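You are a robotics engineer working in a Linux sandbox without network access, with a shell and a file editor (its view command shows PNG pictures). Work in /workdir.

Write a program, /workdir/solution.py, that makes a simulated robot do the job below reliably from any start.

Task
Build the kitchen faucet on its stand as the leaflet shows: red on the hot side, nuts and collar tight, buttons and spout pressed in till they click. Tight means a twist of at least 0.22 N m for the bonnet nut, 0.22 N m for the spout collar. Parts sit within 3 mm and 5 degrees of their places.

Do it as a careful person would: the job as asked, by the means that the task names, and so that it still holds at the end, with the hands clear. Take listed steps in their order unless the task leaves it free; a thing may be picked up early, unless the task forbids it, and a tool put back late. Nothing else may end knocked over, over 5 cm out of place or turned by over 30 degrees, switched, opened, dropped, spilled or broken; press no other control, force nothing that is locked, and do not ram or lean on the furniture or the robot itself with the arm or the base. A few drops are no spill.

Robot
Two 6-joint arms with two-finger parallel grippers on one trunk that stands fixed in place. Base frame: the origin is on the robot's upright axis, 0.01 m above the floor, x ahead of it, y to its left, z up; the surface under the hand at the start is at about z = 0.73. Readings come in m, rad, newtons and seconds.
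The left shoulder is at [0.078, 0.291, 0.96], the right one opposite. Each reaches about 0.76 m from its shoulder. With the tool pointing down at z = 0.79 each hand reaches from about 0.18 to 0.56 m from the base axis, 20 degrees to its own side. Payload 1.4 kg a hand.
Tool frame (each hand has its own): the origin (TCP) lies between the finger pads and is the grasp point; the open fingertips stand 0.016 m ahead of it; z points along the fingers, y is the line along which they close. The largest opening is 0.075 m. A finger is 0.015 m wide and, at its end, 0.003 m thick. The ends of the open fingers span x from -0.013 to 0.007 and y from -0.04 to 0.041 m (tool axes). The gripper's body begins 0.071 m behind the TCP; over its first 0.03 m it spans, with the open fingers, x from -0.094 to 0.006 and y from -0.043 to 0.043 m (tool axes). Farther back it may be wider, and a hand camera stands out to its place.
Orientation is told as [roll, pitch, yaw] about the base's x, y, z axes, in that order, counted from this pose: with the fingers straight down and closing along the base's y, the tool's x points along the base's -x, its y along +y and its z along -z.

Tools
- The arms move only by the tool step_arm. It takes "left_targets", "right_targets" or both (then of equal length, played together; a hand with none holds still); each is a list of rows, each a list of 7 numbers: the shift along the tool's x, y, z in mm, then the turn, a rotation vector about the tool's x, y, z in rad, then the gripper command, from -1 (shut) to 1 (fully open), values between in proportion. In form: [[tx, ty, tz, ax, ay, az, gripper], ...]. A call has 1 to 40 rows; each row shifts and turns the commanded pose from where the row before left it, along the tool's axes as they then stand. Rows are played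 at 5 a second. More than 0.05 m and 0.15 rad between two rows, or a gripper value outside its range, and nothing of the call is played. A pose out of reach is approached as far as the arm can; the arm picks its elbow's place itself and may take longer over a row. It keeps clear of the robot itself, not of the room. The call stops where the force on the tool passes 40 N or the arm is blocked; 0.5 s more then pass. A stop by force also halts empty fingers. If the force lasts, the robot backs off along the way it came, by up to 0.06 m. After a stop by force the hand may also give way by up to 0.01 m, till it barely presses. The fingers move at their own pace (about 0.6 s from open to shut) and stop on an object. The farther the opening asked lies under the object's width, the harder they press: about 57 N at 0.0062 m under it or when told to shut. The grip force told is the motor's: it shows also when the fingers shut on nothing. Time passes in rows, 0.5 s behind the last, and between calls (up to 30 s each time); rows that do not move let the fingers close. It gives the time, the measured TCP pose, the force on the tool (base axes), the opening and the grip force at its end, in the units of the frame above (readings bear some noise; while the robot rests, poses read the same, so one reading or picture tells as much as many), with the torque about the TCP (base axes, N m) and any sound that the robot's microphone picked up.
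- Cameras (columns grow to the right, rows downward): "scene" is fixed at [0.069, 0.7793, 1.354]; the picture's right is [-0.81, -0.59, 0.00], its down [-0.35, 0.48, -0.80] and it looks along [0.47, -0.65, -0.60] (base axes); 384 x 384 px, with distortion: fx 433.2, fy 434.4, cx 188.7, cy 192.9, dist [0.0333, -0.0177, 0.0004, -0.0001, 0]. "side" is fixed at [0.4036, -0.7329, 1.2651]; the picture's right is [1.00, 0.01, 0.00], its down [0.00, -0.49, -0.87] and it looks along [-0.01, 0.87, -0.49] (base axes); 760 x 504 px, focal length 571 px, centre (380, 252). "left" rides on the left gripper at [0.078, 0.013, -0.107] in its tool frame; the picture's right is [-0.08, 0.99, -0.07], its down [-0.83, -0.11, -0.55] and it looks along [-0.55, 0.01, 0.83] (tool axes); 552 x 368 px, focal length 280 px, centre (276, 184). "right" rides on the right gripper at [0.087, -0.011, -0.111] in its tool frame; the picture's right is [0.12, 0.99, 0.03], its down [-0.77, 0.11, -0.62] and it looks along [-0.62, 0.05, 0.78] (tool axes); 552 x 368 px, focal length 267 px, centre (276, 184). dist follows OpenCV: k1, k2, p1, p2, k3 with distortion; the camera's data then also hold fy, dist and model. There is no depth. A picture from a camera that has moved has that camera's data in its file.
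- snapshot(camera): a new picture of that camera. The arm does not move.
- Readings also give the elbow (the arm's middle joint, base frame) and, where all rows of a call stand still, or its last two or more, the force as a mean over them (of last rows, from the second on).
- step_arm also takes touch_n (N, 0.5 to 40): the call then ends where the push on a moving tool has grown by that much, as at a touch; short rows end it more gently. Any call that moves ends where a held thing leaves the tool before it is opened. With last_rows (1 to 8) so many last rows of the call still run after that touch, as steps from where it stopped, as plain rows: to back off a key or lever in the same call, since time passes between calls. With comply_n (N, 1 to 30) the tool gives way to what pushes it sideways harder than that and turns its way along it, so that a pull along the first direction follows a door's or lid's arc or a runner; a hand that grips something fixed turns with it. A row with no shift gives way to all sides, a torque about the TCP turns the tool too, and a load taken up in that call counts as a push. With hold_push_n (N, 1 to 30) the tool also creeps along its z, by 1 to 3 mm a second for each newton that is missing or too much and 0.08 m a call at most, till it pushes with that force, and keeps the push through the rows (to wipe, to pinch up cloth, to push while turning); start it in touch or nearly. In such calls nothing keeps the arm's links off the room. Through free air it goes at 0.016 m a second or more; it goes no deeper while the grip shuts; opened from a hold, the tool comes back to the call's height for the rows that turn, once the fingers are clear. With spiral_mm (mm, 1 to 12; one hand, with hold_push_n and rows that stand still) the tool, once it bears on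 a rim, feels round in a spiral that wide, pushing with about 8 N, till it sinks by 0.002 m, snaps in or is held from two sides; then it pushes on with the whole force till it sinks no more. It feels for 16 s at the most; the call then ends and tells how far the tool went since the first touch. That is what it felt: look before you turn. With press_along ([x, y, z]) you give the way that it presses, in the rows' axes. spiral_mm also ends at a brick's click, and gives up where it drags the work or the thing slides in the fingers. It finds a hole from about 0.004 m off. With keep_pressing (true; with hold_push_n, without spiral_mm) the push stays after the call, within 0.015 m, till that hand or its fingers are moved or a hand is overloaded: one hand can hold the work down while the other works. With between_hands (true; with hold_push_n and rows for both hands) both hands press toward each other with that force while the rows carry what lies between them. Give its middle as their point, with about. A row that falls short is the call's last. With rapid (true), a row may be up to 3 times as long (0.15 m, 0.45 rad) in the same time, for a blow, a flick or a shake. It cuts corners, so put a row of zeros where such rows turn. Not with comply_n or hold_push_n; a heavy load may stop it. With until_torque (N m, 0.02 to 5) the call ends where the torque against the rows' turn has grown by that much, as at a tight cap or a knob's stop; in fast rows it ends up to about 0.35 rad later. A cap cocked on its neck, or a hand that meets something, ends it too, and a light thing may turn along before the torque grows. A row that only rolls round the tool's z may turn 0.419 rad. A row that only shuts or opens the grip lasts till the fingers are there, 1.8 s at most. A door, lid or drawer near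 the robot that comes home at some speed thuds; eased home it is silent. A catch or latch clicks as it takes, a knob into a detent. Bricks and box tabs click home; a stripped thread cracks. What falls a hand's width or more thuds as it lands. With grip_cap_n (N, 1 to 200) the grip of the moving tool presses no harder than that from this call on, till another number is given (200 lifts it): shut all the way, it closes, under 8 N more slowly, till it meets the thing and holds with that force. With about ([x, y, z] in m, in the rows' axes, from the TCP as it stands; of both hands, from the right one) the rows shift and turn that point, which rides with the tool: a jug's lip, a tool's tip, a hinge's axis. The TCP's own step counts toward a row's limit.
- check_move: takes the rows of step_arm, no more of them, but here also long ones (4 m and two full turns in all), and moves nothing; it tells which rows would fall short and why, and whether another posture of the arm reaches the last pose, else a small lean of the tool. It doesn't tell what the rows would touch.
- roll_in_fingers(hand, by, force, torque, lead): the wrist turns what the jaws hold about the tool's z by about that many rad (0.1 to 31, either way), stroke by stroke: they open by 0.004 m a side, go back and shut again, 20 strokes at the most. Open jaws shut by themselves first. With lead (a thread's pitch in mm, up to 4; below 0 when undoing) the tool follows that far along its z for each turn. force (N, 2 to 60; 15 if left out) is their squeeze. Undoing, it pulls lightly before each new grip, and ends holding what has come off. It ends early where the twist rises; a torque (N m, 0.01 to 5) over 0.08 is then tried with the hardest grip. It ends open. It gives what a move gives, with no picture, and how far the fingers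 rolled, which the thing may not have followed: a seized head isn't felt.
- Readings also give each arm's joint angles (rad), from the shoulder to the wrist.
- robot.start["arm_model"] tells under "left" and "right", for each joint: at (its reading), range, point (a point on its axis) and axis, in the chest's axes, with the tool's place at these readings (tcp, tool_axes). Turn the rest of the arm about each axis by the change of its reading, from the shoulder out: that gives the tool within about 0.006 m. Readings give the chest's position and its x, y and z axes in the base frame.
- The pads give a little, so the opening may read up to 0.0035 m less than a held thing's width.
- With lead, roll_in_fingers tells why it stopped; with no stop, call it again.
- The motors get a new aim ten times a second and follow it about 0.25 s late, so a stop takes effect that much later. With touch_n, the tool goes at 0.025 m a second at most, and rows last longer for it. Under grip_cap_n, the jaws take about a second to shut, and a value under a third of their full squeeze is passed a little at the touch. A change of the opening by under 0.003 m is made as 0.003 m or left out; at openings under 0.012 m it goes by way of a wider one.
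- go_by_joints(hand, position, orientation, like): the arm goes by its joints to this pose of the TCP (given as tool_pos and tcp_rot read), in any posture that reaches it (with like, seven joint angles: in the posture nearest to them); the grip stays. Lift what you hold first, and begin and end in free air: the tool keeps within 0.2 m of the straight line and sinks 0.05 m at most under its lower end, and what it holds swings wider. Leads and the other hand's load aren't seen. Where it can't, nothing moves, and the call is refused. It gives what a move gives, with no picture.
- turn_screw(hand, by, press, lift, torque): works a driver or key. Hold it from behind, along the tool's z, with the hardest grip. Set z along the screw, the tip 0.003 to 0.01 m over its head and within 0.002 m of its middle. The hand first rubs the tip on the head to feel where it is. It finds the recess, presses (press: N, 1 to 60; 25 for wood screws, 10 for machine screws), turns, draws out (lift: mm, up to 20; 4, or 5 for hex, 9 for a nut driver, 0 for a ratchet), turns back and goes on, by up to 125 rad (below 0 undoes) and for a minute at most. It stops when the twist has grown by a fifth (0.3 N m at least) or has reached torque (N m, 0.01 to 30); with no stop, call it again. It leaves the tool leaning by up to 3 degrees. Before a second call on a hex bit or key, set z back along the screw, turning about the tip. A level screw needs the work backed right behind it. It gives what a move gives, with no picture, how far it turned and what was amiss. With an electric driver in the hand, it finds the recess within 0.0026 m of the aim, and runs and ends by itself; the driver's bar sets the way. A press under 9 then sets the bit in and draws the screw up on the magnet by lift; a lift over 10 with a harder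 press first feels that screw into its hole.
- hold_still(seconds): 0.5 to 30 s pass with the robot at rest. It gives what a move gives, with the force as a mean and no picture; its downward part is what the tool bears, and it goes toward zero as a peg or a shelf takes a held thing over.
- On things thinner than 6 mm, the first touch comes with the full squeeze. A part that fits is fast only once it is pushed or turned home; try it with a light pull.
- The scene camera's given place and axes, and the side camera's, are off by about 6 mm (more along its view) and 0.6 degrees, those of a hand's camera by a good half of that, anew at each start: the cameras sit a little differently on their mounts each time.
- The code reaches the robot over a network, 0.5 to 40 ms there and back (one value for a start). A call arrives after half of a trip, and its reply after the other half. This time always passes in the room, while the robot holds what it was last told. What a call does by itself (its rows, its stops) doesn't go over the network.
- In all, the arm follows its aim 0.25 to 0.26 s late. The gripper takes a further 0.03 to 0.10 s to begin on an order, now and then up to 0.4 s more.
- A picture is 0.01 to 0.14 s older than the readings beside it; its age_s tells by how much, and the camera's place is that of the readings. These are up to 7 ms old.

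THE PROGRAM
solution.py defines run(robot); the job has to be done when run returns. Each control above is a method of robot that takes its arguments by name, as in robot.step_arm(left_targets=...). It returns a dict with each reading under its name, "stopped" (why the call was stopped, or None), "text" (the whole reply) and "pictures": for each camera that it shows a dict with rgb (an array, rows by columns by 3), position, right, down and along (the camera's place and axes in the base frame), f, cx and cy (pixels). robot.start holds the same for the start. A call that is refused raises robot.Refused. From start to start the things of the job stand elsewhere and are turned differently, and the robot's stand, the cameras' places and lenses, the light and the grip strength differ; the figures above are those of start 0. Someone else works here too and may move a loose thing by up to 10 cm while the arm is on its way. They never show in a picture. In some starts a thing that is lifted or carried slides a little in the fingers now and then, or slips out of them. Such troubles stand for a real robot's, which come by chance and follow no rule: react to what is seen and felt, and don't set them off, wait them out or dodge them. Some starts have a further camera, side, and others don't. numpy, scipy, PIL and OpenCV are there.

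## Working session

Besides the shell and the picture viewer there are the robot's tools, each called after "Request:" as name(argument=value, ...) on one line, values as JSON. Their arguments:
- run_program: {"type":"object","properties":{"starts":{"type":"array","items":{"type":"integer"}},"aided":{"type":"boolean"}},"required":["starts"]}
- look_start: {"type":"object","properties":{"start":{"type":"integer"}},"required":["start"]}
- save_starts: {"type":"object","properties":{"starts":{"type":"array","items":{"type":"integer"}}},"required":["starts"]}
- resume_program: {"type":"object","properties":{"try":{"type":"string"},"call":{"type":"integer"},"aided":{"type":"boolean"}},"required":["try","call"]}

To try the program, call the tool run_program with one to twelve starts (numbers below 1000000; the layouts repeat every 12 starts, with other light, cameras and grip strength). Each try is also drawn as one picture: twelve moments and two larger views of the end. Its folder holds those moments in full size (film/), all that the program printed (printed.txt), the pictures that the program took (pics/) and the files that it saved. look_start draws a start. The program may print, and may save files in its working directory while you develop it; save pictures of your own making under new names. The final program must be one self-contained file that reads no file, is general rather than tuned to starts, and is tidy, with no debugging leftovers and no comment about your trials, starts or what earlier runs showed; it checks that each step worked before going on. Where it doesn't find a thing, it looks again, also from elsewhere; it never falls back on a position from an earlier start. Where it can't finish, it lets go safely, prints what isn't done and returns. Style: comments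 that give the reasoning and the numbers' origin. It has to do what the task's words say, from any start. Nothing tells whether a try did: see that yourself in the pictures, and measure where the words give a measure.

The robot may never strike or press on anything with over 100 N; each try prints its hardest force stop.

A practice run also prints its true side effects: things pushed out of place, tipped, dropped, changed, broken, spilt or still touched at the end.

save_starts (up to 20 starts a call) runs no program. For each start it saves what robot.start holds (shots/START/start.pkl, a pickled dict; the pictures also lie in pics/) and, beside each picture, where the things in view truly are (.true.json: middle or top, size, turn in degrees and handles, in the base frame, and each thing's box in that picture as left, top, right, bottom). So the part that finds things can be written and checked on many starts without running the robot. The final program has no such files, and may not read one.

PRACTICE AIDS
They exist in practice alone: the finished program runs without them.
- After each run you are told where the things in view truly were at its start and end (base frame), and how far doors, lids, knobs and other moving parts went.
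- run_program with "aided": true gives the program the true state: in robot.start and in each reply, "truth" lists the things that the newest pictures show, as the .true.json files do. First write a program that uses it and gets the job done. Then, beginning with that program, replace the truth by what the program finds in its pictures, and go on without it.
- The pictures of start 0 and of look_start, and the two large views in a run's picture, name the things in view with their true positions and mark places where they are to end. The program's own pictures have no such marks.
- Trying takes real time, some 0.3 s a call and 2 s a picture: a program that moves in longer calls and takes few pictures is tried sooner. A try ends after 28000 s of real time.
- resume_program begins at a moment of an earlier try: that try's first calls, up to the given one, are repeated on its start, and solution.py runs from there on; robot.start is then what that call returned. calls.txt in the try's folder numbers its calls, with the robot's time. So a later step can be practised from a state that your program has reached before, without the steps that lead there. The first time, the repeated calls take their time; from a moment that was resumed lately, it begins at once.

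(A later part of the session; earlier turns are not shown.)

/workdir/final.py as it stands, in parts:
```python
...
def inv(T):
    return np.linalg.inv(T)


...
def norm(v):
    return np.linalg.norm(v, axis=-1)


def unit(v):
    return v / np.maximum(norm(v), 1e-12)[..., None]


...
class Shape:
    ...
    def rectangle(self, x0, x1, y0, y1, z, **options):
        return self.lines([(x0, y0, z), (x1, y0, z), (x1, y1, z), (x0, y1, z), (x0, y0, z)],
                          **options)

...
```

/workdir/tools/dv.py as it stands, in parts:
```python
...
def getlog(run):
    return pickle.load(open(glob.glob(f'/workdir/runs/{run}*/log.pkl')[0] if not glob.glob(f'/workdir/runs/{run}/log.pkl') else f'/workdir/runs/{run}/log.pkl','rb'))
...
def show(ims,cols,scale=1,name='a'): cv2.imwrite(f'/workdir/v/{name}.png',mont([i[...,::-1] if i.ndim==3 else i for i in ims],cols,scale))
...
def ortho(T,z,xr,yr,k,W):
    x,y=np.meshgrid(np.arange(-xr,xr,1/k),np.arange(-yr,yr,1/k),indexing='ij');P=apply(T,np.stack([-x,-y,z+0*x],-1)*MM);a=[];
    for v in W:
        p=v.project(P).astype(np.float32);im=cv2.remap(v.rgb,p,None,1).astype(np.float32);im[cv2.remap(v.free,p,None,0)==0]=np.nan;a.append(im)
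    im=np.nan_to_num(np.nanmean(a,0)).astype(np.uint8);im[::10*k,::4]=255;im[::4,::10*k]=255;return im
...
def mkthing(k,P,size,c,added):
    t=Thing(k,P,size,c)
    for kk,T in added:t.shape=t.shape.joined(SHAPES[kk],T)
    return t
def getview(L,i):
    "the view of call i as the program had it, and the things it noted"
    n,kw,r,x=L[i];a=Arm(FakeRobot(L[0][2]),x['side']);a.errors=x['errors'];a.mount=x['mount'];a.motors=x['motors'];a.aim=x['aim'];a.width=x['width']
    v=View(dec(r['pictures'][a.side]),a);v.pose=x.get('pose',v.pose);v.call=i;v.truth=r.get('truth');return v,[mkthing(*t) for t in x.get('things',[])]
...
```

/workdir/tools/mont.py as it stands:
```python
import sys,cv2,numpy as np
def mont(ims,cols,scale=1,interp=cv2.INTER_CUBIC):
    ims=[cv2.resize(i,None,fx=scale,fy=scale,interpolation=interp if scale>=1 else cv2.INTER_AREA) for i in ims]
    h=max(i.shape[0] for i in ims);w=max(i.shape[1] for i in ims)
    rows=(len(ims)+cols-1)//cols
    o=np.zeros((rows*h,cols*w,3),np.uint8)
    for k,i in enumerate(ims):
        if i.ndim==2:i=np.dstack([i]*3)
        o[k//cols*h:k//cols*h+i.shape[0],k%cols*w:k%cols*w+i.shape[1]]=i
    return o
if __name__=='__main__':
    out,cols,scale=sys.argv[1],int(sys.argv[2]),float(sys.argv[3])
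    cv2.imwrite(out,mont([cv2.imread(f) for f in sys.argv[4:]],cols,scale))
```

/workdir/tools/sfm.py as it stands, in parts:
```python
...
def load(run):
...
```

View /workdir/v/a.png

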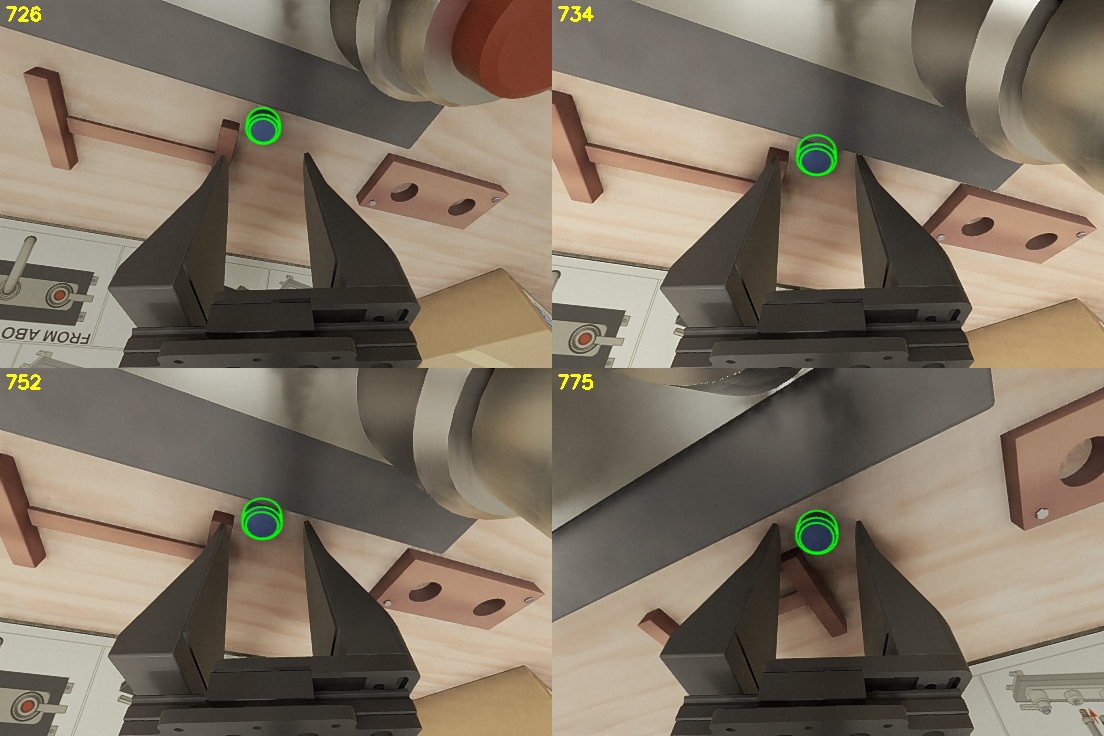

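```bash
cd /workdir && cat src/35_parts.py; grep -n "def support" -A22 src/60_find.py; grep -n "def clearance" -A22 src/60_find.py; sed -n 1,200p tools/dv.py | cut -c1-220
```

```text
PITCH = 101.6  # mm between the valve bodies
SLAB, RIM = 42.0, 72.0  # mm from the table to the stand's top and to the bodies' rims


def make_shapes():
    """The kit at its largest size, measured in hand-camera pictures from all sides."""
    stand = Shape().box(-60, 60, -155, 155, 0, SLAB).rectangle(-60, 60, -155, 155, SLAB, spacing=3)
    plate = Shape().box(-29, 29, -131, 131, 0, 12)
    for y in (-PITCH, 0, PITCH):
        stand.drum(14.7, SLAB, RIM, y=y).hole(11.4 if y else 10, RIM, y=y)
        plate.hole(15.35, 12, 0, y=y)
    for s in (-1, 1):
        plate.line((29 * s, -120 * s, 12), (29 * s, 120 * s, 12), spacing=3)
        plate.line((19 * s, 131 * s, 12), (-19 * s, 131 * s, 12))
    cartridge = Shape().drum(10, 0, 24).drum(7.2, 24, 40).drum(2.8, 53.6, 60.2)
    cartridge.box(-4.2, 4.2, -4.2, 4.2, 40, 52).box(-14.3, 14.3, -2.5, 2.5, 19, 24)
    cartridge.rectangle(-4.2, 4.2, -4.2, 4.2, 40).rectangle(-4.2, 4.2, -4.2, 4.2, 51.8)
    for s, z in product((-1, 1), (19, 24)):
        cartridge.lines([(10 * s, -2.5 * s, z), (14.3 * s, -2.5 * s, z), (14.3 * s, 2.5 * s, z),
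                         (10 * s, 2.5 * s, z)], spacing=0.8)
    for x, y in product((-4.2, 4.2), repeat=2):
        cartridge.line((x, y, 40), (x, y, 52))
    nut = Shape().drum(19.25, 0, 18.2).circle(8, 18.2).circle(15.4, 0)
    collar = Shape().drum(21.7, 0, 19.6).turned([(21.7, 19.6), (17.9, 26)])
    collar.circle(17.9, 26).circle(10.4, 26).circle(15.4, 0)
    bell = Shape().turned([(25.9, 0), (24.4, 29), (20.95, 33.1)])
    bell.circle(25.9, 0).circle(21.2, 0).circle(24.4, 29).circle(20.95, 33.1).circle(8.45, 33.1)
    bell.line((0, 0, 0), (0, 0, 14), 25.5).line((0, 0, 14), (0, 0, 28), 24.9)
    lever = Shape().drum(19, 0, 9).turned([(19, 9), (16.9, 15.7)]).circle(16.9, 15.7)
    lever.rectangle(-4.55, 4.55, -4.55, 4.55, 15.7).box(15, 69, -6, 6, 5, 12.5)
    lever.lines([(20, -5, 13.3), (68, -5, 13.3), (68, 5, 13.3), (20, 5, 13.3)])
    lever.line((20, 0, 9), (67, 0, 9), 7.2).rectangle(-4.55, 4.55, -4.55, 4.55, 0)
    button = Shape().drum(10.95, 0, 9).turned([(10.95, 9), (9, 10.85)])
    button.circle(9, 10.85).circle(3.2, 0)
    spout = Shape().drum(8.25, 2, 26).circle(6.5, 0).drum(14, 26, 35).circle(11, 40.5)
    spout.turned([(14, 35), (11, 40.5)]).turned([(9.7, 40), (9.7, 113)]).drum(11, 90, 105, x=-110)
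    for z in (6.5, 8.3, 13.5, 15.3):  # the two seals
        spout.circle(8.25, z)
    a = np.linspace(0, np.pi, 13)
    spout.lines(np.r_[[(0, 0, 41)], np.c_[55 * np.cos(a) - 55, 0 * a, 113 + 55 * np.sin(a)]],
                radius=9.7)
    ring = np.c_[np.cos(2 * a), np.sin(2 * a)] * 9.7
    for ends in zip(a, a[1:]):
        spout.solids.append(Solid(np.array([((55 + out) * np.cos(b) - 55, y, 113 + (55 + out)
                                             * np.sin(b)) for b in ends for out, y in ring]) * MM))
    block = Shape().turned([(42, 0), (42, 26)])  # a square one at any turn
    strip = Shape().box(-25, 25, -57, 57, 0, 9).rectangle(-25, 25, -57, 57, 9, spacing=2)
    strip.circle(10.7, 9, y=-30).circle(10.7, 9, y=30)
    rest = Shape().box(-35, 35, -57, -45, 0, 12).box(-35, 35, 45, 57, 0, 12)
    rest.box(-6, 6, -45, 45, 0, 6)
    shelf = Shape().box(-150, 166, -438, 438, 800, 862)  # the robot's own, in the base frame
    fingers = Shape()
    for s in (-1, 1):
        fingers.lines([(x, s * y, z) for x, y, z in [
            (-42, 38.4, -29.5), (-16.5, 37.1, 0.8), (-3.5, 36.9, 14), (6.6, 37, 13.8),
            (6.6, 39.5, 14.1), (6.6, 44.3, -12.4), (6.6, 60.1, -50.5)]], spacing=0.8)
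    return dict(stand=stand, plate=plate, cartridge=cartridge, nut=nut, collar=collar, bell=bell,
                lever=lever, button=button, spout=spout, block=block, strip=strip, rest=rest,
                shelf=shelf, fingers=fingers)


SHAPES = make_shapes()


# Each part's weight (N) and where it acts (mm).
WEIGHTS = {"plate": (1.5, (0, 0, 6)), "cartridge": (0.3, (0, 0, 20)), "nut": (0.3, (0, 0, 9)),
           "collar": (0.4, (0, 0, 12)), "bell": (0.4, (0, 0, 18)), "lever": (0.5, (12, 0, 8)),
           "button": (0.0, (0, 0, 5)), "spout": (2.0, (-35, 0, 105))}

# The ways in which a part may lie after a fall, as far as the hands can set it up again.
ON_SIDE, FLIPPED = spin(1, np.pi / 2), spin(1, np.pi)
LIES = {"nut": [ON_SIDE, FLIPPED], "collar": [ON_SIDE, FLIPPED], "button": [ON_SIDE, FLIPPED],
        "bell": [spin(1, 1.62), FLIPPED], "cartridge": [spin(0, np.pi / 2)], "plate": [],
        "lever": [FLIPPED], "spout": [*spin(0, [1.6, -1.6])]}

286:    def support(self, thing):
287-        """The block or rest, if any, that a thing has under it on the table."""
288-        kind = dict(spout="block", plate="rest").get(thing.kind)
289-        height = thing.place[2] - self.table
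290-        return [Thing(kind, lifted(thing.pose, -height), thing.size)] \
291-            if kind and height < 0.02 and not thing.fallen else []
292-
293-    def screens(self, part):
294-        """All that may hide a part. What it stands in or on is not among them, since the readings
295-        may put the two some millimetres apart."""
296-        under = [thing.kind for thing in self.support(part)]
297-        return [thing for thing in self.things if thing is not part and thing.kind not in under] \
298-            + [Thing("shelf", np.eye(4), 1)]
299-
300-    @property
301-    def missing(self):
302-        known = self.things + [arm.load for arm in self.arms if arm.load]
303-        return list(self.wanted - Counter(thing.name for thing in known))
304-
305-    def shift(self, part, fitted):
306-        """Counts a part among the pieces of the stand from now on, or among the loose things."""
307-        (self.things if fitted else self.fitted).remove(part)
308-        (self.fitted if fitted else self.things).append(part)
329:    def clearance(self, points, but=None, far=0.03):
330-        """How far points (in the last but one axis) keep from the things and the robot."""
331-        least = np.min([solid.distance(points) for solid in self.robot + self.tall_things], axis=0)
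332-        middle = points.reshape(-1, 3).mean(axis=0)
333-        within = norm(points - middle).max() + far
334-        lost = [self.last_seen[name] for name in self.missing if name in self.last_seen]
335-        for thing in self.things + lost:
336-            if thing is not but and norm(thing.place - middle) < within + thing.shape.radius:
337-                least = np.minimum(least, thing.distance(points, far))
338-        return least.min(axis=-1)
339-
340-    def find_tall_things(self):
341-        """Whatever else stands high on the table, such as the leaflet, is only to be kept clear
342-        of: its hull is taken from the spots where matched sight lines meet."""
343-        self.tall_things = []
344-        first, ray_a, second, ray_b = self.rays
345-        poses = np.array([view.pose for view in self.views])
346-        a = np.einsum("nij,nj->ni", poses[first, :3, :3], ray_a)
347-        b = np.einsum("nij,nj->ni", poses[second, :3, :3], ray_b)
348-        between, across = poses[second, :3, 3] - poses[first, :3, 3], np.cross(a, b)
349-        depth = (np.cross(between, b) * across).sum(axis=1) / norm(across) ** 2
350-        spots = poses[first, :3, 3] + a * depth[:, None]
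351-        spots = spots[(norm(across) > 0.15) & (np.abs((between * unit(across)).sum(axis=1)) < MM)
import sys,pickle,glob;sys.path[:0]=['/workdir','/workdir/tools']
from sol import *
import sol
from mont import mont
np.set_printoptions(precision=1,suppress=True,linewidth=200)
def getlog(run):
    return pickle.load(open(glob.glob(f'/workdir/runs/{run}*/log.pkl')[0] if not glob.glob(f'/workdir/runs/{run}/log.pkl') else f'/workdir/runs/{run}/log.pkl','rb'))
def dec(p): return {**p,'rgb':cv2.imdecode(np.frombuffer(p['rgb'],np.uint8),1)}
def show(ims,cols,scale=1,name='a'): cv2.imwrite(f'/workdir/v/{name}.png',mont([i[...,::-1] if i.ndim==3 else i for i in ims],cols,scale))
sol.dbg=print
class FakeRobot:
    def __init__(s,st): s.start=st
def loadviews(run,raw=True):
    "views with uncalibrated poses (raw) or as the program had them"
    L=getlog(run);rb=FakeRobot(L[0][2]);arms={h:Arm(rb,h) for h in('left','right')};V=[]
    for i,(n,kw,r,x) in enumerate(L):
        if 'time' in r:
            for a in arms.values(): a.read(r)
        if 'cp' in x:
            T=np.eye(4);T[:3,:3]=x['cR'];T[:3,3]=x['cp'];arms[x['h']].aim=inverse(arms[x['h']].base,T)
        if n=='snapshot' and kw['camera'] in arms:
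            a=arms[kw['camera']]
            if 'aim' in x: a.aim=x['aim']
            if not raw: a.offset=x['offset'];a.mount=x['mount']
            v=View(dec(r['pictures'][a.side]),a);v.call=i;v.x=x;v.truth=r.get('truth');V.append(v)
    return L,list(arms.values()),V
def overlay(v,things,half=None,out=300,others=(),centre=None):
    S=[Sighting(t,v,list(others)+list(things)) for t in things]
    P=[s.outline()[1] for s in S]
    c=centre if centre is not None else ((P[0].min(0)+P[0].max(0))/2 if len(P[0]) else v.project(things[0].place))
    if half is None: half=np.ptp(P[0],axis=0).max()/2+8 if len(P[0]) else 50
    k=out/(2*half);M=np.array([[k,0,out/2-k*c[0]],[0,k,out/2-k*c[1]]])
    im=cv2.warpAffine(v.rgb,M,(out,out),flags=cv2.INTER_CUBIC)
    for p,col in zip(P,[(0,255,0),(0,255,255),(255,0,255)]*20):
        for u in p@M[:,:2].T+M[:,2]: cv2.circle(im,tuple((u*16).round().astype(int)),10,col,-1,cv2.LINE_AA,4)
    return np.ascontiguousarray(im[::-1,::-1])
import warnings;warnings.filterwarnings('ignore',message='.*slice.*')
def ortho(T,z,xr,yr,k,W):
    x,y=np.meshgrid(np.arange(-xr,xr,1/k),np.arange(-yr,yr,1/k),indexing='ij');P=apply(T,np.stack([-x,-y,z+0*x],-1)*MM);a=[];
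    for v in W:
        p=v.project(P).astype(np.float32);im=cv2.remap(v.rgb,p,None,1).astype(np.float32);im[cv2.remap(v.free,p,None,0)==0]=np.nan;a.append(im)
    im=np.nan_to_num(np.nanmean(a,0)).astype(np.uint8);im[::10*k,::4]=255;im[::4,::10*k]=255;return im
def groups(pairs,reach=1.2,minn=15):
    "pairs: list of Sighting; per edge group the sideways(out)/up correction in mm"
    sh=pairs[0].thing.shape;gid=np.repeat(np.arange(len(sh.groups)),sh.groups);rows=[]
    for s in pairs:
        if not len(s):continue
        t,v=s.thing,s.view;w,p,n=s.outline();e=sh.edges[s.index]
        d=np.where(e[:,6:]!=0,unit(s.points-e[:,:3]),unit(np.cross(e[:,3:6],UP)))@t.pose[:3,:3].T
        rows.append((s,p,n,gid[s.index],np.c_[((v.project(w+d*MM)-p)*n).sum(1),((v.project(w+t.pose[:3,2]*MM)-p)*n).sum(1)]))
    X=np.zeros((len(sh.groups),2));G=np.concatenate([r[3] for r in rows]);J=np.vstack([r[4] for r in rows])
    for it in range(6):
        o,m=map(np.concatenate,zip(*[s.peaks(p+n*(j*X[g]).sum(1)[:,None],n,reach if it<3 else .9) for s,p,n,g,j in rows]))
        for g in set(G):
            k=G==g;A=J[k]*m[k,None];X[g]+=np.linalg.solve(A.T@A+np.eye(2)*.3,A.T@(o[k]*m[k]))
    for g in sorted(set(G)):
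        e=sh.edges[gid==g];c=e[:,:3].mean(0)/MM;k=G==g
        if k.sum()>=minn: print(f"  {t.kind} g{g} c=({c[0]:.1f},{c[1]:.1f},{c[2]:.1f})",f"sil {e[0,6]/MM:.1f}" if e[0,6] else ('line' if abs(e[0,3:6]@e[len(e)//3,3:6])>.999 else f"r={norm(e[:,:3]/MM-c).mean():.1f}"),f"n=
def truethings(T,size=None):
    "truth list -> Things"
    out=[]
    if size is None: size=[t['size'][0]/.2615 for t in T if 'plate' in t['name']][0]
    for t in T:
        k=t['name'].split()[-1];c=np.array(t['centre']);a=np.radians(t['yaw'])
        if k in('leaflet','carton'):continue
        c[2]=t['foot_top_z'][0]
        if k in('plate','cartridge','spout'):a+=np.pi/2
        P=pose(c,[0,0,a])
        if k=='lever':P=P@pose([-.0255*size,0,0])
        if k=='spout':P=P@pose([.0535*size,0,0])
        out.append(Thing(k,P,size,{'hot':'red','cold':'blue'}.get(t['name'].split()[0])));out[-1].tilt=t['tilt']
    return out
def mkthing(k,P,size,c,added):
    t=Thing(k,P,size,c)
    for kk,T in added:t.shape=t.shape.joined(SHAPES[kk],T)
    return t
def getview(L,i):
    "the view of call i as the program had it, and the things it noted"
    n,kw,r,x=L[i];a=Arm(FakeRobot(L[0][2]),x['side']);a.errors=x['errors'];a.mount=x['mount'];a.motors=x['motors'];a.aim=x['aim'];a.width=x['width']
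    v=View(dec(r['pictures'][a.side]),a);v.pose=x.get('pose',v.pose);v.call=i;v.truth=r.get('truth');return v,[mkthing(*t) for t in x.get('things',[])]
def full(L,i,k=1.5,marks=True):
    v,T=getview(L,i);im=cv2.resize(v.rgb,None,fx=k,fy=k,interpolation=cv2.INTER_CUBIC)
    for t,col in zip(T if marks else [],[(0,255,0),(0,255,255),(255,0,255)]*9):
        s=Sighting(t,v,T)
        if len(s):
            for u in (s.outline()[1]+.5)*k-.5: cv2.circle(im,tuple((u*16).round().astype(int)),9,col,-1,cv2.LINE_AA,4)
    cv2.putText(im,str(i),(5,20),0,.6,(255,255,0),2);return im
class Replay:
    "gives the logged replies in order"
    class Refused(Exception):pass
    def __init__(s,L): s.L=L;s.i=0;s.start=L[0][2]
    def __getattr__(s,n):
        def f(**kw):
            s.i+=1;m,_,r,_=s.L[s.i];assert m==n,(s.i,m,n)
            return {**r,'pictures':{c:dec(p) for c,p in r['pictures'].items()}}
        return f
def swept(run):
    L=getlog(run);R=Replay(L);arms=[Arm(R,h) for h in('left','right')];return L,arms,sweep(arms)
def alltruth(L,upto=66):
    T={}
    for e in L[:upto]:
        for t in e[2].get('truth') or []:
            if not any(k[0]==t['name'] and norm(np.array(k[1:])-t['centre'][:2])<.01 for k in T):T[(t['name'],*t['centre'][:2])]=t
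    return truethings(list(T.values()))
import resource
def mem(): return resource.getrusage(0).ru_maxrss//1024
def newrobot(arms):
    r=Shape().box(-150, 177, -447, 447, 795, 872)
    for a in arms:r.turned([(74, 860), (74, 1050)], *a.foot[:2] / MM)
    return r.solids
def state(run,key=None):
    "the scene kept at a STATE call"
    g=dict(vars(sol));exec(open('/workdir/dev/rec.py').read().split('def keep')[1].join(['import pickle\ndef keep','']).split('job=run')[0],g)
    L=getlog(run);D=pickle.load(open(f'/workdir/runs/{run}/states.pkl','rb'));key=key or min(D)
    S,more=g['restore'](FakeRobot({**L[0][2],**{k:v for e in L[:key+1] for k,v in e[2].items() if k[:5] in('left_','right')}}),D[key]);S.robot=newrobot(S.arms)
    if key==min(D):S.find_table_spots()
    else:S.table_spots=state(run).table_spots
    return S
def scene_at(n,step):
    "layout n, planned up to that step (parts taken in y order)"
    import os
    f=f'/tmp/e_{n}.pkl';d=sol.dbg;sol.dbg=lambda*a:0
    if not os.path.exists(f):
        S,T=pickle.load(open(f'/tmp/d_008_start{n}.pkl','rb'))
        for t in T:
            if not any(t.name==u.name and norm((t.place-u.place)[:2])<.02 for u in S.things):t.pose[2,3]=S.table;S.things.append(t)
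        S.wanted=Counter();S.last_seen={};S.find_tall_things();S.hot_side();S.find_table_spots();S.views=S.rays=[];pickle.dump(S,open(f,'wb'))
    S=pickle.load(open(f,'rb'));sol.dbg=d
    S.wanted=Counter();S.last_seen={};S.failed_tools=[];S.robot=newrobot(S.arms)
    for a in S.arms:a.jaws=1;a.grip=None
    for t in S.things:t.shape=SHAPES[t.kind]
    S.things+=[Thing('rest',lifted(t.pose,-.012),t.size) for t in S.things if t.kind=='plate']
    for k,c,y in STEPS[:step+1]:
        seat=Seat(S,k,c,y);p=locate(seat)
        if (k,c,y)==STEPS[step]:return S,seat,p
        S.things.remove(p);S.stand.shape=S.stand.carrying(p.at(seat.pose)).shape
```

```bash
cd /workdir && cat > /tmp/rest.py <<'E'
from dv import *
ims=[]
for run in sys.argv[1:]:
    L=getlog(run);D=pickle.load(open(f'/workdir/runs/{run}/states.pkl','rb'));keys=sorted(D)
    d=pickle.loads(D[keys[1]]);R=[mkthing(*t) for t in d['things'] if t[0]=='rest']
    if not R: print(run,'no rest');continue
    R=R[0]
    W=[]
    for i in range(keys[1],len(L)):
        if L[i][0]=='snapshot' and 'side' in L[i][3]:
            P=L[i][3]['pose'];c=inv(P)@np.r_[R.place,1]
            if c[2]>0.05 and abs(c[0]/c[2])<0.7 and -0.5<c[1]/c[2]<0.1: W.append((norm(c[:3])*(1+3*(1-abs(unit(R.place-P[:3,3])[2]))),i))
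    W=sorted(W)[:1]
    if not W: print(run,'no view');continue
    V=[getview(L,i)[0] for _,i in W]
    im=ortho(R.pose,12,60,80,2.5,V)
    for x0,x1,y0,y1 in((-35,35,-57,-45),(-35,35,45,57),(-6,6,-45,45)):
        s=R.size;cv2.rectangle(im,(int((80-y0*s)*2.5),int((60-x0*s)*2.5)),(int((80-y1*s)*2.5),int((60-x1*s)*2.5)),(0,255,0),1)
    cv2.putText(im,f'{run} {W[0][1]}',(5,15),0,.5,(255,255,0),1);ims.append(im)
show(ims,3)
E
./py /tmp/rest.py $(ls runs | grep "^04[67]") 2>&1 | tail
```

```text
Traceback (most recent call last):
  File "/tmp/rest.py", line 16, in <module>
    im=ortho(R.pose,12,60,80,2.5,V)
  File "/workdir/tools/dv.py", line 42, in ortho
    im=np.nan_to_num(np.nanmean(a,0)).astype(np.uint8);im[::10*k,::4]=255;im[::4,::10*k]=255;return im
                                                       ~~^^^^^^^^^^^^
TypeError: slice indices must be integers or None or have an __index__ method
```

View /workdir/v/a.png

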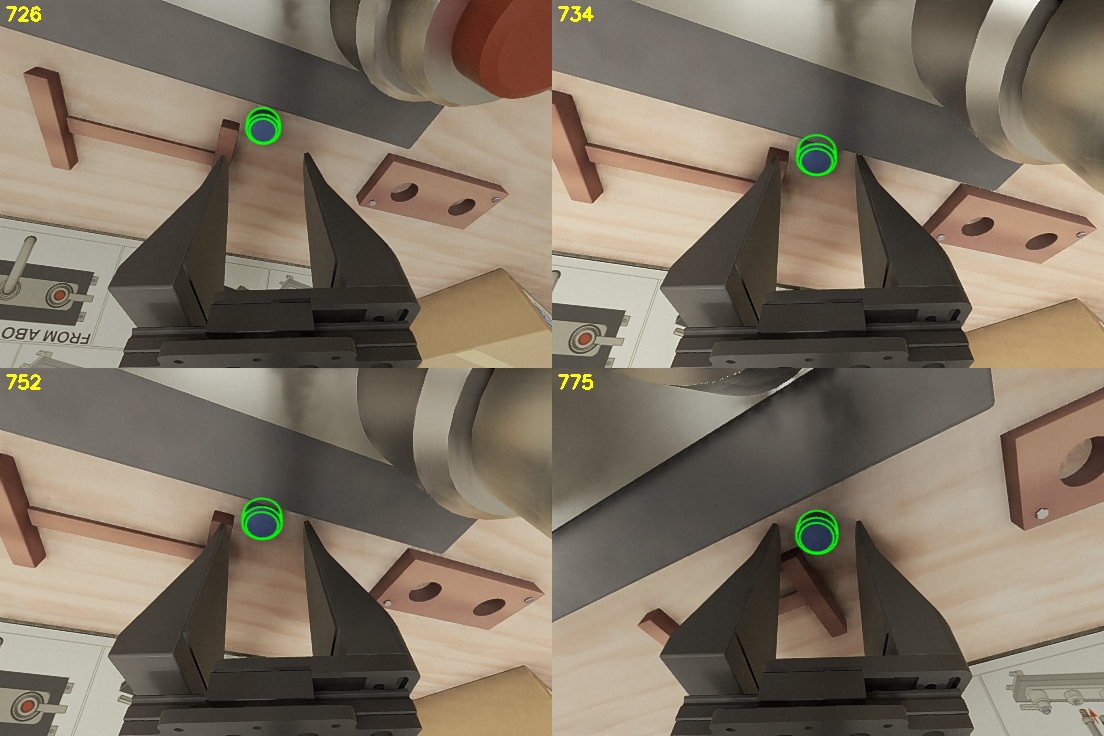

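```bash
cd /workdir && sed -i 's/2\.5/2/g; s/show(ims,3)/show(ims,4)/' /tmp/rest.py && ./py /tmp/rest.py $(ls runs | grep "^04[367]") 2>&1 | tail
```

```text
(no output)
```

View /workdir/v/a.png

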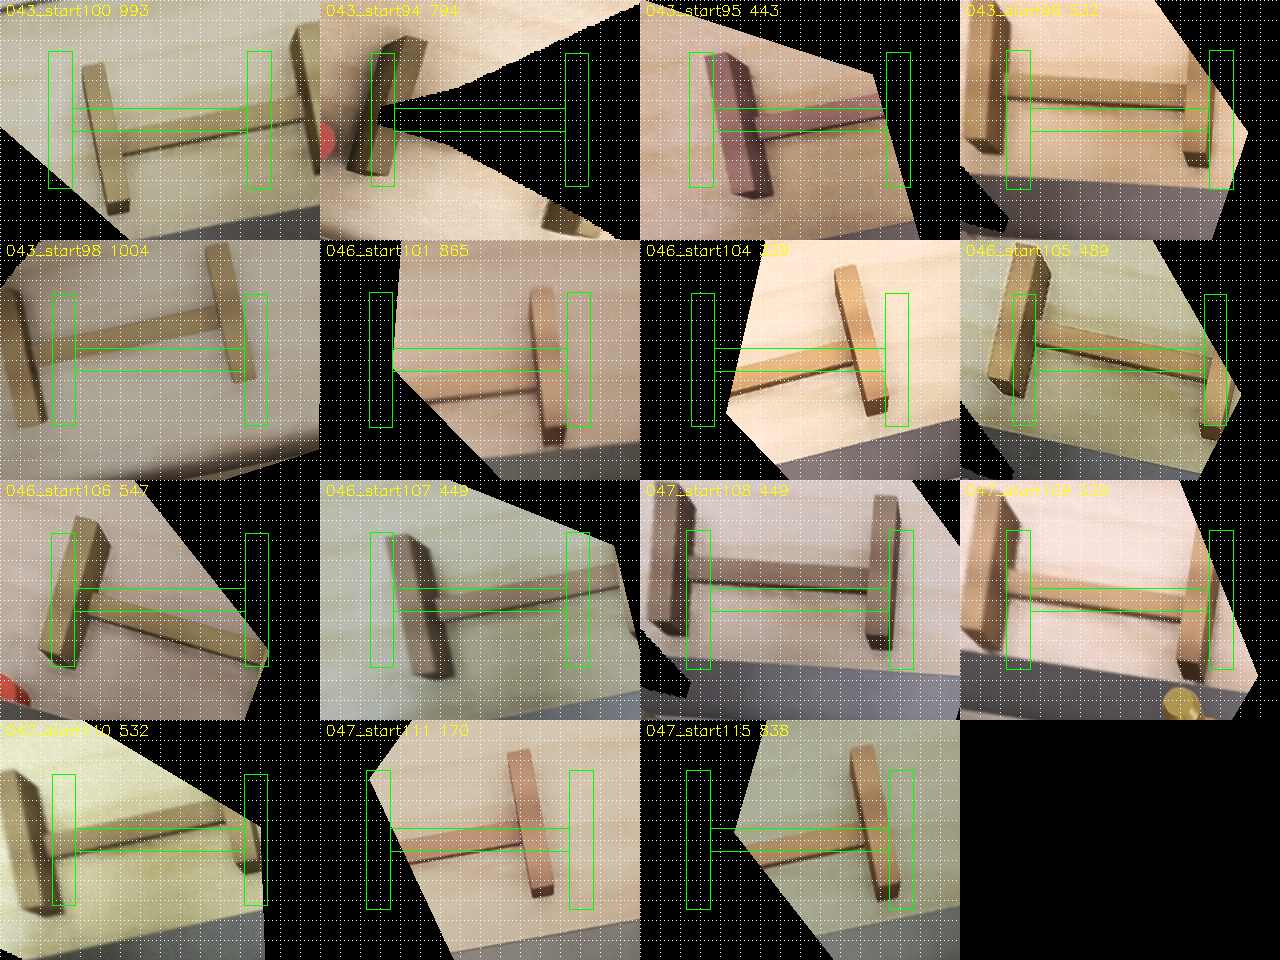

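```bash
cd /workdir && sed -i 's/    R=R\[0\]/    R=R[0];ST=mkthing(*d["things"][0]);print(run,round(ST.size,3),ST.local(R.place),end="; ");R.pose=ST.pose@pose([0.12*np.sign(ST.local(R.place)[0]),0,0])/' /tmp/rest.py && ./py /tmp/rest.py $(ls runs | grep "^04[367]") 2>&1 | tail; sed -n 1,400p src/60_find.py
```

```text
043_start100 0.977 [0.1 0.  0. ]; 043_start94 0.948 [0.1 0.  0. ]; 043_start95 0.967 [0.1 0.  0. ]; 043_start96 0.995 [ 0.1 -0.   0. ]; 043_start98 0.94 [ 0.1 -0.   0. ]; 046_start101 0.969 [ 0.1 -0.   0. ]; 046_start104 0.955 [ 0.1 -0.   0. ]; 046_start105 0.937 [ 0.1 -0.   0. ]; 046_start106 0.948 [0.1 0.  0. ]; 046_start107 0.964 [0.1 0.  0. ]; 047_start108 0.992 [ 0.1 -0.   0. ]; 047_start109 0.995 [ 0.1 -0.   0. ]; 047_start110 0.941 [ 0.1 -0.   0. ]; 047_start111 0.998 [ 0.1 -0.   0. ]; 047_start115 0.995 [ 0.1 -0.   0. ]; # ---------------------------------------------------------------------------------------------
# Finding the things on the table
# ---------------------------------------------------------------------------------------------

class Plan:
    """The table seen from above: views projected onto a level plane and averaged, which
    leaves sharp only what lies at that plane's height."""

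    def __init__(self, views, low, high, known=(), cell=1.25 * MM):
        self.views, self.low, self.cell = views, np.array(low), cell
        self.pictures = [view.weighted(known) for view in views]
        self.edge_maps = {}
        self.shape = tuple(np.ceil((np.array(high) - low) / cell).astype(int))

    def spot(self, index):
        return self.low + np.array(index) * self.cell

    def spots_every(self, step):
        return self.spot(np.dstack(np.indices(self.shape))[::step, ::step])

    def mean(self, height, feature):
        """Near and steep views count most."""
        weights = np.zeros(self.shape + (1,), np.float32)
        total = weights * feature(np.zeros((8, 8, 3), np.float32))[0, 0]
        for view, picture in zip(self.views, self.pictures):
            ahead = view.eye[:2] + 0.3 * view.pose[:2, 2] - self.low
            a, b = np.clip((ahead + [[-0.33], [0.33]]) / self.cell, 0, self.shape).astype(int)
            if (b - a).min() < 8:
                continue
            K = np.array([[view.f, 0, view.centre[0]], [0, view.f, view.centre[1]], [0, 0, 1]])
            M = K @ view.pose[:3, :3].T @ np.c_[[0, self.cell, 0], [self.cell, 0, 0],
                                               np.r_[self.spot(a), height] - view.eye]
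            flat = cv2.warpPerspective(picture, M, (b - a)[::-1].tolist(),
                                       flags=cv2.INTER_LINEAR | cv2.WARP_INVERSE_MAP)
            found = feature(np.ascontiguousarray(flat[..., :3])) * flat[..., 3:]
            total[a[0]:b[0], a[1]:b[1]] += found
            weights[a[0]:b[0], a[1]:b[1]] += flat[..., 3:]
        return total / (weights + 0.05), weights[..., 0]

    def edges(self, height):
        if height not in self.edge_maps:
            self.edge_maps[height] = self.mean(height, edge_field)[0]
        return self.edge_maps[height]

    def match(self, height, points, angles):
        """How well an outline (points, and the angles of their normals) about each cell lies
        on edges. Straight grain averages out."""
        n = int(norm(points).max() / self.cell) + 3
        cells = np.stack(np.mgrid[-n:n + 1, -n:n + 1], axis=-1)
        near = np.exp(-norm(cells[:, :, None] - points / self.cell) ** 2)
        return sum(cv2.filter2D(self.edges(height)[..., k], -1, near @ wave(2 * angles))
                   for k, wave in enumerate((np.cos, np.sin))) / near.sum()

    def rings(self, height, radius):
        a = np.arange(90) * np.pi / 45
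        return self.match(height, radius * np.c_[np.cos(a), np.sin(a)], a)

    def squares(self, height, half):
        along, sides = np.tile(np.linspace(-1, 1, 30), 4), np.repeat(np.arange(4) * np.pi / 2, 30)
        return np.max([self.match(height, half * np.c_[np.cos(a) - along * np.sin(a),
                                                       np.sin(a) + along * np.cos(a)], a)
                       for a in sides + np.radians(np.arange(0, 90, 7.5))[:, None]], axis=0)

    def patches(self, height, hue):
        """By how much a spot of a button's size has more of a hue than what is round it."""
        mean, weights = self.mean(height, lambda tones: (tones @ np.float32(hue))[..., None])
        spot, around = (cv2.GaussianBlur(mean[..., 0] * (weights + 0.05), (0, 0), r / self.cell)
                        / (cv2.GaussianBlur(weights, (0, 0), r / self.cell) + 1e-3)
                        for r in (4 * MM, 14 * MM))
        return (spot - around) * weights / (weights + 0.05)

    def clutter(self, height):
        """How rich in edges each spot is."""
        mean = self.mean(height, lambda tones: norm(edge_field(tones))[..., None] ** 2)[0]
        return cv2.GaussianBlur(mean, (0, 0), 0.012 / self.cell)

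    def summits(self, score, count):
        index = np.argwhere((score == ndimage.maximum_filter(score, 15)) & (score > 0.02))
        return self.spot(index[np.argsort(-score[tuple(index.T)])[:count]])

    def rows_of_three(self, score, pitch):
        """The middles and yaws, best first, of three summits in a row."""
        score, found = ndimage.maximum_filter(score, 7) + 0.2 * score, []
        yaws = np.radians(np.arange(-90, 90, 0.5))
        ways = np.c_[-np.sin(yaws), np.cos(yaws)] * pitch
        for spot in self.summits(score, 12):
            three = [ndimage.map_coordinates(score, (spot + s * ways - self.low).T / self.cell,
                                             order=1) for s in (-1, 0, 1)]
            merit = np.min(three, axis=0) + np.mean(three, axis=0)
            found.append((merit.max(), spot, [yaws[merit.argmax()]]))
        return [each[1:] for each in sorted(found, key=lambda each: -each[0])]


TABLE_AREA = (-0.1, -1.0), (0.9, 1.0)  # all that the hands can reach, and a little more


def table_height(views):
    """The height at which the views agree best on the wood's grain."""
    def grain(tones):
        grey = tones[..., 1]
        return np.clip(grey - cv2.blur(grey, (7, 7)), -0.01, 0.01)[..., None]

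    plan, heights = Plan(views, *TABLE_AREA, cell=2 * MM), TABLE + np.arange(-24, 25, 3) * MM
    sharp = []
    for height in heights:
        mean, weights = plan.mean(height, grain)
        sharp.append(np.average(mean[..., 0] ** 2, weights=weights ** 2))
    top = np.maximum(np.array(sharp) - np.sort(sharp)[-4], 0)
    return np.average(heights, weights=top)


# The circles (radius, height over the table; mm) by which each kind stands out from above.
RINGS = {"stand": [(15, 70), (10, 70)], "plate": [(15.3, 24)], "nut": [(19.1, 18), (7.7, 18)],
         "collar": [(17.8, 26), (10.2, 26), (21.4, 18)], "lever": [(16.9, 16), (5.2, 16), (19, 9)],
         "bell": [(20.8, 33), (8.1, 33), (24.2, 29)], "strip": [(10.7, 9)]}
# The turn after which a part looks the same; the others are round.
PERIODS = {"cartridge": np.pi, "lever": 2 * np.pi, "spout": 2 * np.pi, "plate": np.pi}
REST = 12  # mm, the height of the two rests under the plate
# The merit that a fit must have: between that of the thing itself and that of its look-alikes.
LEAST_MERIT = {"stand": 0.4, "plate": 0.53, "strip": 0.5, "nut": 0.52, "button": 0.45,
               "collar": 0.41, "lever": 0.39, "bell": 0.36, "spout": 0.32, "cartridge": 0.33}


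def yaws_of(kind):
    """The turns to try; a fit finds its way from the nearest."""
    return np.arange(0, PERIODS.get(kind, 0.01), 0.2 if kind == "cartridge" else 0.1)


def has_colour(thing, views, others):
    """Whether much of its body has more of its hue than the wood; its top may only shine."""
    heights = (2, 6, 10) if thing.kind == "button" else (12, 24, 36)
    body = np.array([thing.point(*point) for point in product((-5, 0, 5), (-5, 0, 5), heights)])
    return any((view.hues(seen, thing.colour) > 0.1).sum() > 0.3 * len(seen)
               for view in views for seen in [body[view.sees(body, others)]])


class Scene:
    """What is known of the table and the things on it."""

    def __init__(self, arms, views):
        self.arms, self.views, self.things, self.fitted = arms, views, [], []
        self.size = 0.97  # kits come some percent smaller than the measured one
        self.rays = matched_rays(views)
        calibrate(arms, views, self.rays)
        self.table = table_height(views)
        # The shelf and the arms' feet, as wide as check_move finds them.
        robot = Shape().box(-150, 177, -447, 447, 795, 872)
        for arm in arms:
            robot.turned([(74, 860), (74, 1050)], *arm.foot[:2] / MM)
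        self.robot, self.tall_things = robot.solids, []
        self.stand = self.table_spots = None
        self.wanted = Counter([("strip", None)] + [step[:2] for step in STEPS])
        self.last_seen, self.failed_tools = {}, []
        self.find_stand()

    def guesses(self, plan, kind, colour=None):
        """Spots that look like the thing from above, each with the yaws worth trying."""
        mm = MM * self.size
        if colour:
            score = plan.patches(self.table + (9 if kind == "button" else 20) * mm, HUES[colour])
        elif kind == "spout":  # by the block that it stands in
            score = plan.squares(self.table + 26 * mm, 30 * mm)
        else:
            each = [plan.rings(self.table + h * mm, r * mm) for r, h in RINGS[kind]]
            score = (np.mean(each, axis=0) + np.min(each, axis=0)) / 2
        if kind in ("stand", "plate"):
            return plan.rows_of_three(score, PITCH * mm)[:2]
        if kind == "strip":
            return [((a + b) / 2, [-np.arctan2(*(a - b))])
                    for a, b in combinations(plan.summits(score, 8), 2)
                    if abs(norm(a - b) - 60 * mm) < 5 * mm]
        return [(spot, yaws_of(kind)) for spot in plan.summits(score, 3 if kind == "spout" else 7)]

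    def fallen_guesses(self, plan, thing):
        """How a thing might lie at each spot where there is something unknown."""
        spots = plan.summits(plan.clutter(self.table + 0.015), 60)
        spots = np.insert(spots, 2, self.table, axis=1)
        spots = spots[self.clearance(spots[:, None] + 5 * MM * UP, thing) > 0.008]
        yaws = np.arange(0, 2 * np.pi, min(0.01 / thing.shape.radius, 0.26))
        for spot, lie in product(spots[:6], LIES[thing.kind]):
            ways = [thing.laid(turn @ lie, spot) for turn in spin(2, yaws)]
            views = self.best_views(ways[0], plan.views, 3)
            for _ in range(2):  # then with its other end first
                way = likeliest_about(ways, views, self.things, 0.012 + 0.3 * thing.shape.radius)
                ways = [other for other in ways if norm(gap(way.pose, other.pose)[3:]) > 2.5]
                if any(view.sees(way.marks, self.things).mean() > 0.7 for view in views):
                    yield way

    def best_views(self, thing, views, count):
        """The nearest views that show most of a thing."""
        near = sorted([view for view in views if view.shows(thing.marks).any()],
                      key=lambda view: norm(view.eye - thing.place))[:2 * count]
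        worth = [len(seen) / seen.most / norm(view.eye - thing.place) ** 2
                 for view in near for seen in [Sighting(thing, view, self.things)]]
        return [near[k] for k in np.argsort(worth)[::-1][:count] if worth[k] > 0.3 * max(worth)]

    def find_stand(self):
        """The views still disagree by millimetres, so each judges by itself. The stand's long
        edges then make the calibration good enough for the small things."""
        tried = []
        for (spot, yaws), size in product(self.guesses(Plan(self.views, *TABLE_AREA), "stand"),
                                          (0.94, 0.97, 1.0)):
            stand = Thing("stand", pose([*spot, self.table], UP * yaws[0]), size)
            merits = [fit(copy(stand), [view], spread(3, 3, 0.3, 0.7))
                      for view in self.best_views(stand, self.views, 6)]
            tried.append((np.mean(merits + [0]), stand))
        self.stand = max(tried, key=FIRST)[1]
        self.things, self.size = [self.stand], self.stand.size
        self.adjust(seek=(5, 3, 2))
        views = self.best_views(self.stand, self.views, 6)
        dbg('  stand', [round(t[0], 2) for t in tried], merit_of([Sighting(self.stand, view) for view in views]))
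        if merit_of([Sighting(self.stand, view) for view in views]) < LEAST_MERIT["stand"]:
            raise Trouble("the stand is not to be seen")

    def judge(self, ways, views):
        """Fits the likeliest of some poses of a thing: (merit as a share of the least, thing)."""
        kind, views = ways[0].kind, self.best_views(ways[0], views, 5)
        under = self.support(ways[0])
        thing, others = likeliest(ways, views[:3], under), self.things + under
        lean = 2 if thing.fallen else 0.05 + (kind == "spout")
        doubt = spread(3 if kind == "cartridge" else 1.5, 0.8, lean, 4)
        merit = fit_loose(thing, views, doubt, others)
        if thing.name in self.last_seen:  # later views may be some millimetres apart
            merit = np.mean([merit] + [fit(copy(thing), [view], spread(1.5, 1.5, 0.3, 0.5), others)
                                       for view in views])
        if thing.fallen and kind == "button":  # on its head it shows only a small hole more
            merit += 0.06 * thing.pose[2, 2]
        if thing.fallen and len(views) < 2:  # in a single view, much passes for a fallen part
            merit = min(merit, 0.99 * LEAST_MERIT[kind])
        if thing.colour and not has_colour(thing, views, self.things):
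            merit = 0
        return merit / LEAST_MERIT[kind], thing

    def find(self, views, area=TABLE_AREA):
        """Adds the missing things that the views show to the known ones. Returns the places
        worth another look: near misses, then blind spots."""
        plan, groups = Plan(views, *area, self.things), []
        for kind, colour in self.missing:
            height = self.table + (kind == "plate") * REST * MM * self.size
            groups += [[Thing(kind, pose([*spot, height], UP * yaw), self.size, colour)
                        for yaw in yaws] for spot, yaws in self.guesses(plan, kind, colour)]
            if (kind, colour) in self.last_seen:
                groups += [[way] for way in self.fallen_guesses(plan, self.last_seen[kind, colour])]
        tried = [self.judge(group, views) for group in groups]
        tried.sort(key=lambda each: -each[0] * LEAST_MERIT[each[1].kind])
        dbg('  tried', [(round(m * LEAST_MERIT[t.kind], 2), round(t.pose[2, 2]), *(t.middle[:2] * 1000).astype(int).tolist()) for m, t in tried[:5]] if self.last_seen else '')
        for merit, thing in tried:
            if merit > 1 and thing.name in self.missing and self.has_room(thing):
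                dbg('  found', thing, f'{merit:.2f}', thing.place * 1000)
                self.things.append(thing)
        near_misses = [thing.place[:2] for merit, thing in tried
                       if merit > 0.75 and thing.name in self.missing and self.has_room(thing)]
        spots = plan.spots_every(16).reshape(-1, 2)
        seen = ndimage.uniform_filter(plan.mean(self.table, np.sign)[1], 32)[::16, ::16].ravel()
        reach = cdist(spots, [arm.foot[:2] for arm in self.arms]).min(axis=1)
        in_reach = (reach < 0.72) & ((spots[:, 0] > 0.19) | (np.abs(spots[:, 1]) > 0.48))
        order = np.argsort(seen + 2 * norm(spots - self.stand.place[:2]) ** 2)
        return near_misses + list(spots[order][in_reach[order]])

    def hot_side(self):
        """Reads the stand's labels by their colour and turns its frame so that they lie in
        front (-x). Returns the side (+1 or -1 along y) of the red one."""
        patch = np.array(list(product(range(37, 56), range(80, 124), [SLAB]))) * MM * self.size
        inks = {}  # by how much the letters' red, green and blue are brighter than the stand
        for x, y in product((-1, 1), repeat=2):
            points, found = apply(self.stand.pose, patch * [x, y, 1]), []
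            for view in self.best_views(self.stand, self.views, 10):
                shown = view.sees(points + UP * MM, self.things)
                if shown.mean() > 0.9:
                    tones = view.sample(view.tones, points[shown])
                    letters = tones.sum(axis=1) >= np.percentile(tones.sum(axis=1), 80)
                    found.append(tones[letters].mean(axis=0) - tones[~letters].mean(axis=0))
            inks[x, y] = np.median(found or [np.zeros(3)], axis=0)
        front = max((-1, 1), key=lambda x: (inks[x, -1] + inks[x, 1]).sum())
        hot = max((1, -1), key=lambda y: inks[front, y] @ [1, 0, -1])
        dbg('labels', front, hot, [(v * 100).round() for v in inks.values()])
        self.stand.pose = self.stand.pose @ spin(2, np.pi * (front > 0))
        return -front * hot

    def find_table_spots(self):
        """What lies between the things, or close by them, is sure to be table."""
        between = Solid([thing.place + s * UP for thing in self.things for s in (-1, 1)])
        spots = np.array(list(product(*map(np.arange, *TABLE_AREA, (0.016, 0.016)), [self.table])))
        self.table_spots = spots[between.distance(spots) < 0.02]

    def support(self, thing):
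        """The block or rest, if any, that a thing has under it on the table."""
        kind = dict(spout="block", plate="rest").get(thing.kind)
        height = thing.place[2] - self.table
        return [Thing(kind, lifted(thing.pose, -height), thing.size)] \
            if kind and height < 0.02 and not thing.fallen else []

    def screens(self, part):
        """All that may hide a part. What it stands in or on is not among them, since the readings
        may put the two some millimetres apart."""
        under = [thing.kind for thing in self.support(part)]
        return [thing for thing in self.things if thing is not part and thing.kind not in under] \
            + [Thing("shelf", np.eye(4), 1)]

    @property
    def missing(self):
        known = self.things + [arm.load for arm in self.arms if arm.load]
        return list(self.wanted - Counter(thing.name for thing in known))

    def shift(self, part, fitted):
        """Counts a part among the pieces of the stand from now on, or among the loose things."""
        (self.things if fitted else self.fitted).remove(part)
        (self.fitted if fitted else self.things).append(part)
        self.wanted[part.name] += -1 if fitted else 1
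        self.stand.shape = SHAPES["stand"]
        for piece in self.fitted:
            self.stand.shape = self.stand.carrying(piece).shape

    def lose(self, thing):
        if thing in self.things:
            self.things.remove(thing)
        self.last_seen[thing.name] = thing

    @property
    def headroom(self):
        """The height of the tallest thing whose place is not known."""
        return max([SHAPES[kind].skin[:, 2].max() for kind, _ in self.missing], default=0.0)

    def has_room(self, thing):
        core = np.array([thing.point(0, 0, z) for z in (5, 15)])
        return all(other.distance(core).min() > 4 * MM for other in self.things
                   if {thing.kind, other.kind} != {"block", "spout"})

    def clearance(self, points, but=None, far=0.03):
        """How far points (in the last but one axis) keep from the things and the robot."""
        least = np.min([solid.distance(points) for solid in self.robot + self.tall_things], axis=0)
        middle = points.reshape(-1, 3).mean(axis=0)
        within = norm(points - middle).max() + far
        lost = [self.last_seen[name] for name in self.missing if name in self.last_seen]
        for thing in self.things + lost:
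            if thing is not but and norm(thing.place - middle) < within + thing.shape.radius:
                least = np.minimum(least, thing.distance(points, far))
        return least.min(axis=-1)

    def find_tall_things(self):
        """Whatever else stands high on the table, such as the leaflet, is only to be kept clear
        of: its hull is taken from the spots where matched sight lines meet."""
        self.tall_things = []
        first, ray_a, second, ray_b = self.rays
        poses = np.array([view.pose for view in self.views])
        a = np.einsum("nij,nj->ni", poses[first, :3, :3], ray_a)
        b = np.einsum("nij,nj->ni", poses[second, :3, :3], ray_b)
        between, across = poses[second, :3, 3] - poses[first, :3, 3], np.cross(a, b)
        depth = (np.cross(between, b) * across).sum(axis=1) / norm(across) ** 2
        spots = poses[first, :3, 3] + a * depth[:, None]
        spots = spots[(norm(across) > 0.15) & (np.abs((between * unit(across)).sum(axis=1)) < MM)
                      & (depth > 0.15) & (spots[:, 2] > self.table + 0.015)]
        spots = spots[self.clearance(spots[:, None]) > 0.015]
        near = cdist(spots, spots)
        dense = (near < 0.03).sum(axis=1) > 6
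        count, label = connected_components(near[dense][:, dense] < 0.05)
        for group in (spots[dense][label == k] for k in range(count)):
            if len(group) > 30 and norm(np.ptp(group, axis=0)) > 0.05:
                self.tall_things.append(Solid(np.r_[group, group * [1, 1, 0] + UP * self.table]))

    def adjust(self, seek=(), reaches=(2, 1.5, 1, 1)):
        """Refines the arms' calibration, the table's height, the kit's size and the things'
        places together: all things stand upright on one level table and are of one size.

        seek: for the first rounds, how far (mm) to search for each thing in each view."""
        for thing in self.things:
            height = self.table + (thing.kind == "plate") * REST * MM * self.size
            thing.pose = pose([*thing.place[:2], height], UP * yaw_of(thing.pose))
        adjustment = Adjustment(self.arms, self.views,
                                [0.02, 0.03] + [0.02, 0.02, 0.1] * len(self.things))
        first, count = adjustment.first, len(adjustment.doubt)
        for turn, (far, reach) in enumerate([(far, 2) for far in seek] + [(0, r) for r in reaches]):
            if turn <= len(seek):
                seen = [(k, n, Sighting(thing, view, self.things))
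                        for k, view in enumerate(self.views) for n, thing in enumerate(self.things)
                        if norm(thing.place - view.eye) < 0.6
                        and thing.kind not in ("spout", "strip", "block")]
            H, g = adjustment.meeting(self.rays, 0.7)
            for k, n, sighting in seen:
                thing = sighting.thing = self.things[n]
                if len(sighting) < (100 if far else 15):
                    continue
                if far:
                    step = search([sighting], spread(far, far / 3, 0.1, far / 10))
                    sighting.thing = thing.at(moved(thing.pose, step))
                dH, dg = sighting.equations(reach)
                dg += dH[:, :6] @ gap(thing.pose, sighting.thing.pose)
                link = np.zeros((7, count))
                link[:6] = -carried(thing.place - sighting.view.eye) @ adjustment.link(k)
                link[[2, 6, 0, 1, 5], first + np.r_[0, 1, 2 + 3 * n + np.arange(3)]] = 1
                H, g = H + link.T @ dH @ link, g + link.T @ dg
            step = adjustment.step(H, g)
            self.table, self.size = self.table + step[0], self.size * (1 + step[1])
            for thing, (x, y, yaw) in zip(self.things, step[2:].reshape(-1, 3)):
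                thing.pose = moved(thing.pose, [x, y, step[0], 0, 0, yaw])
                thing.size = self.size
```

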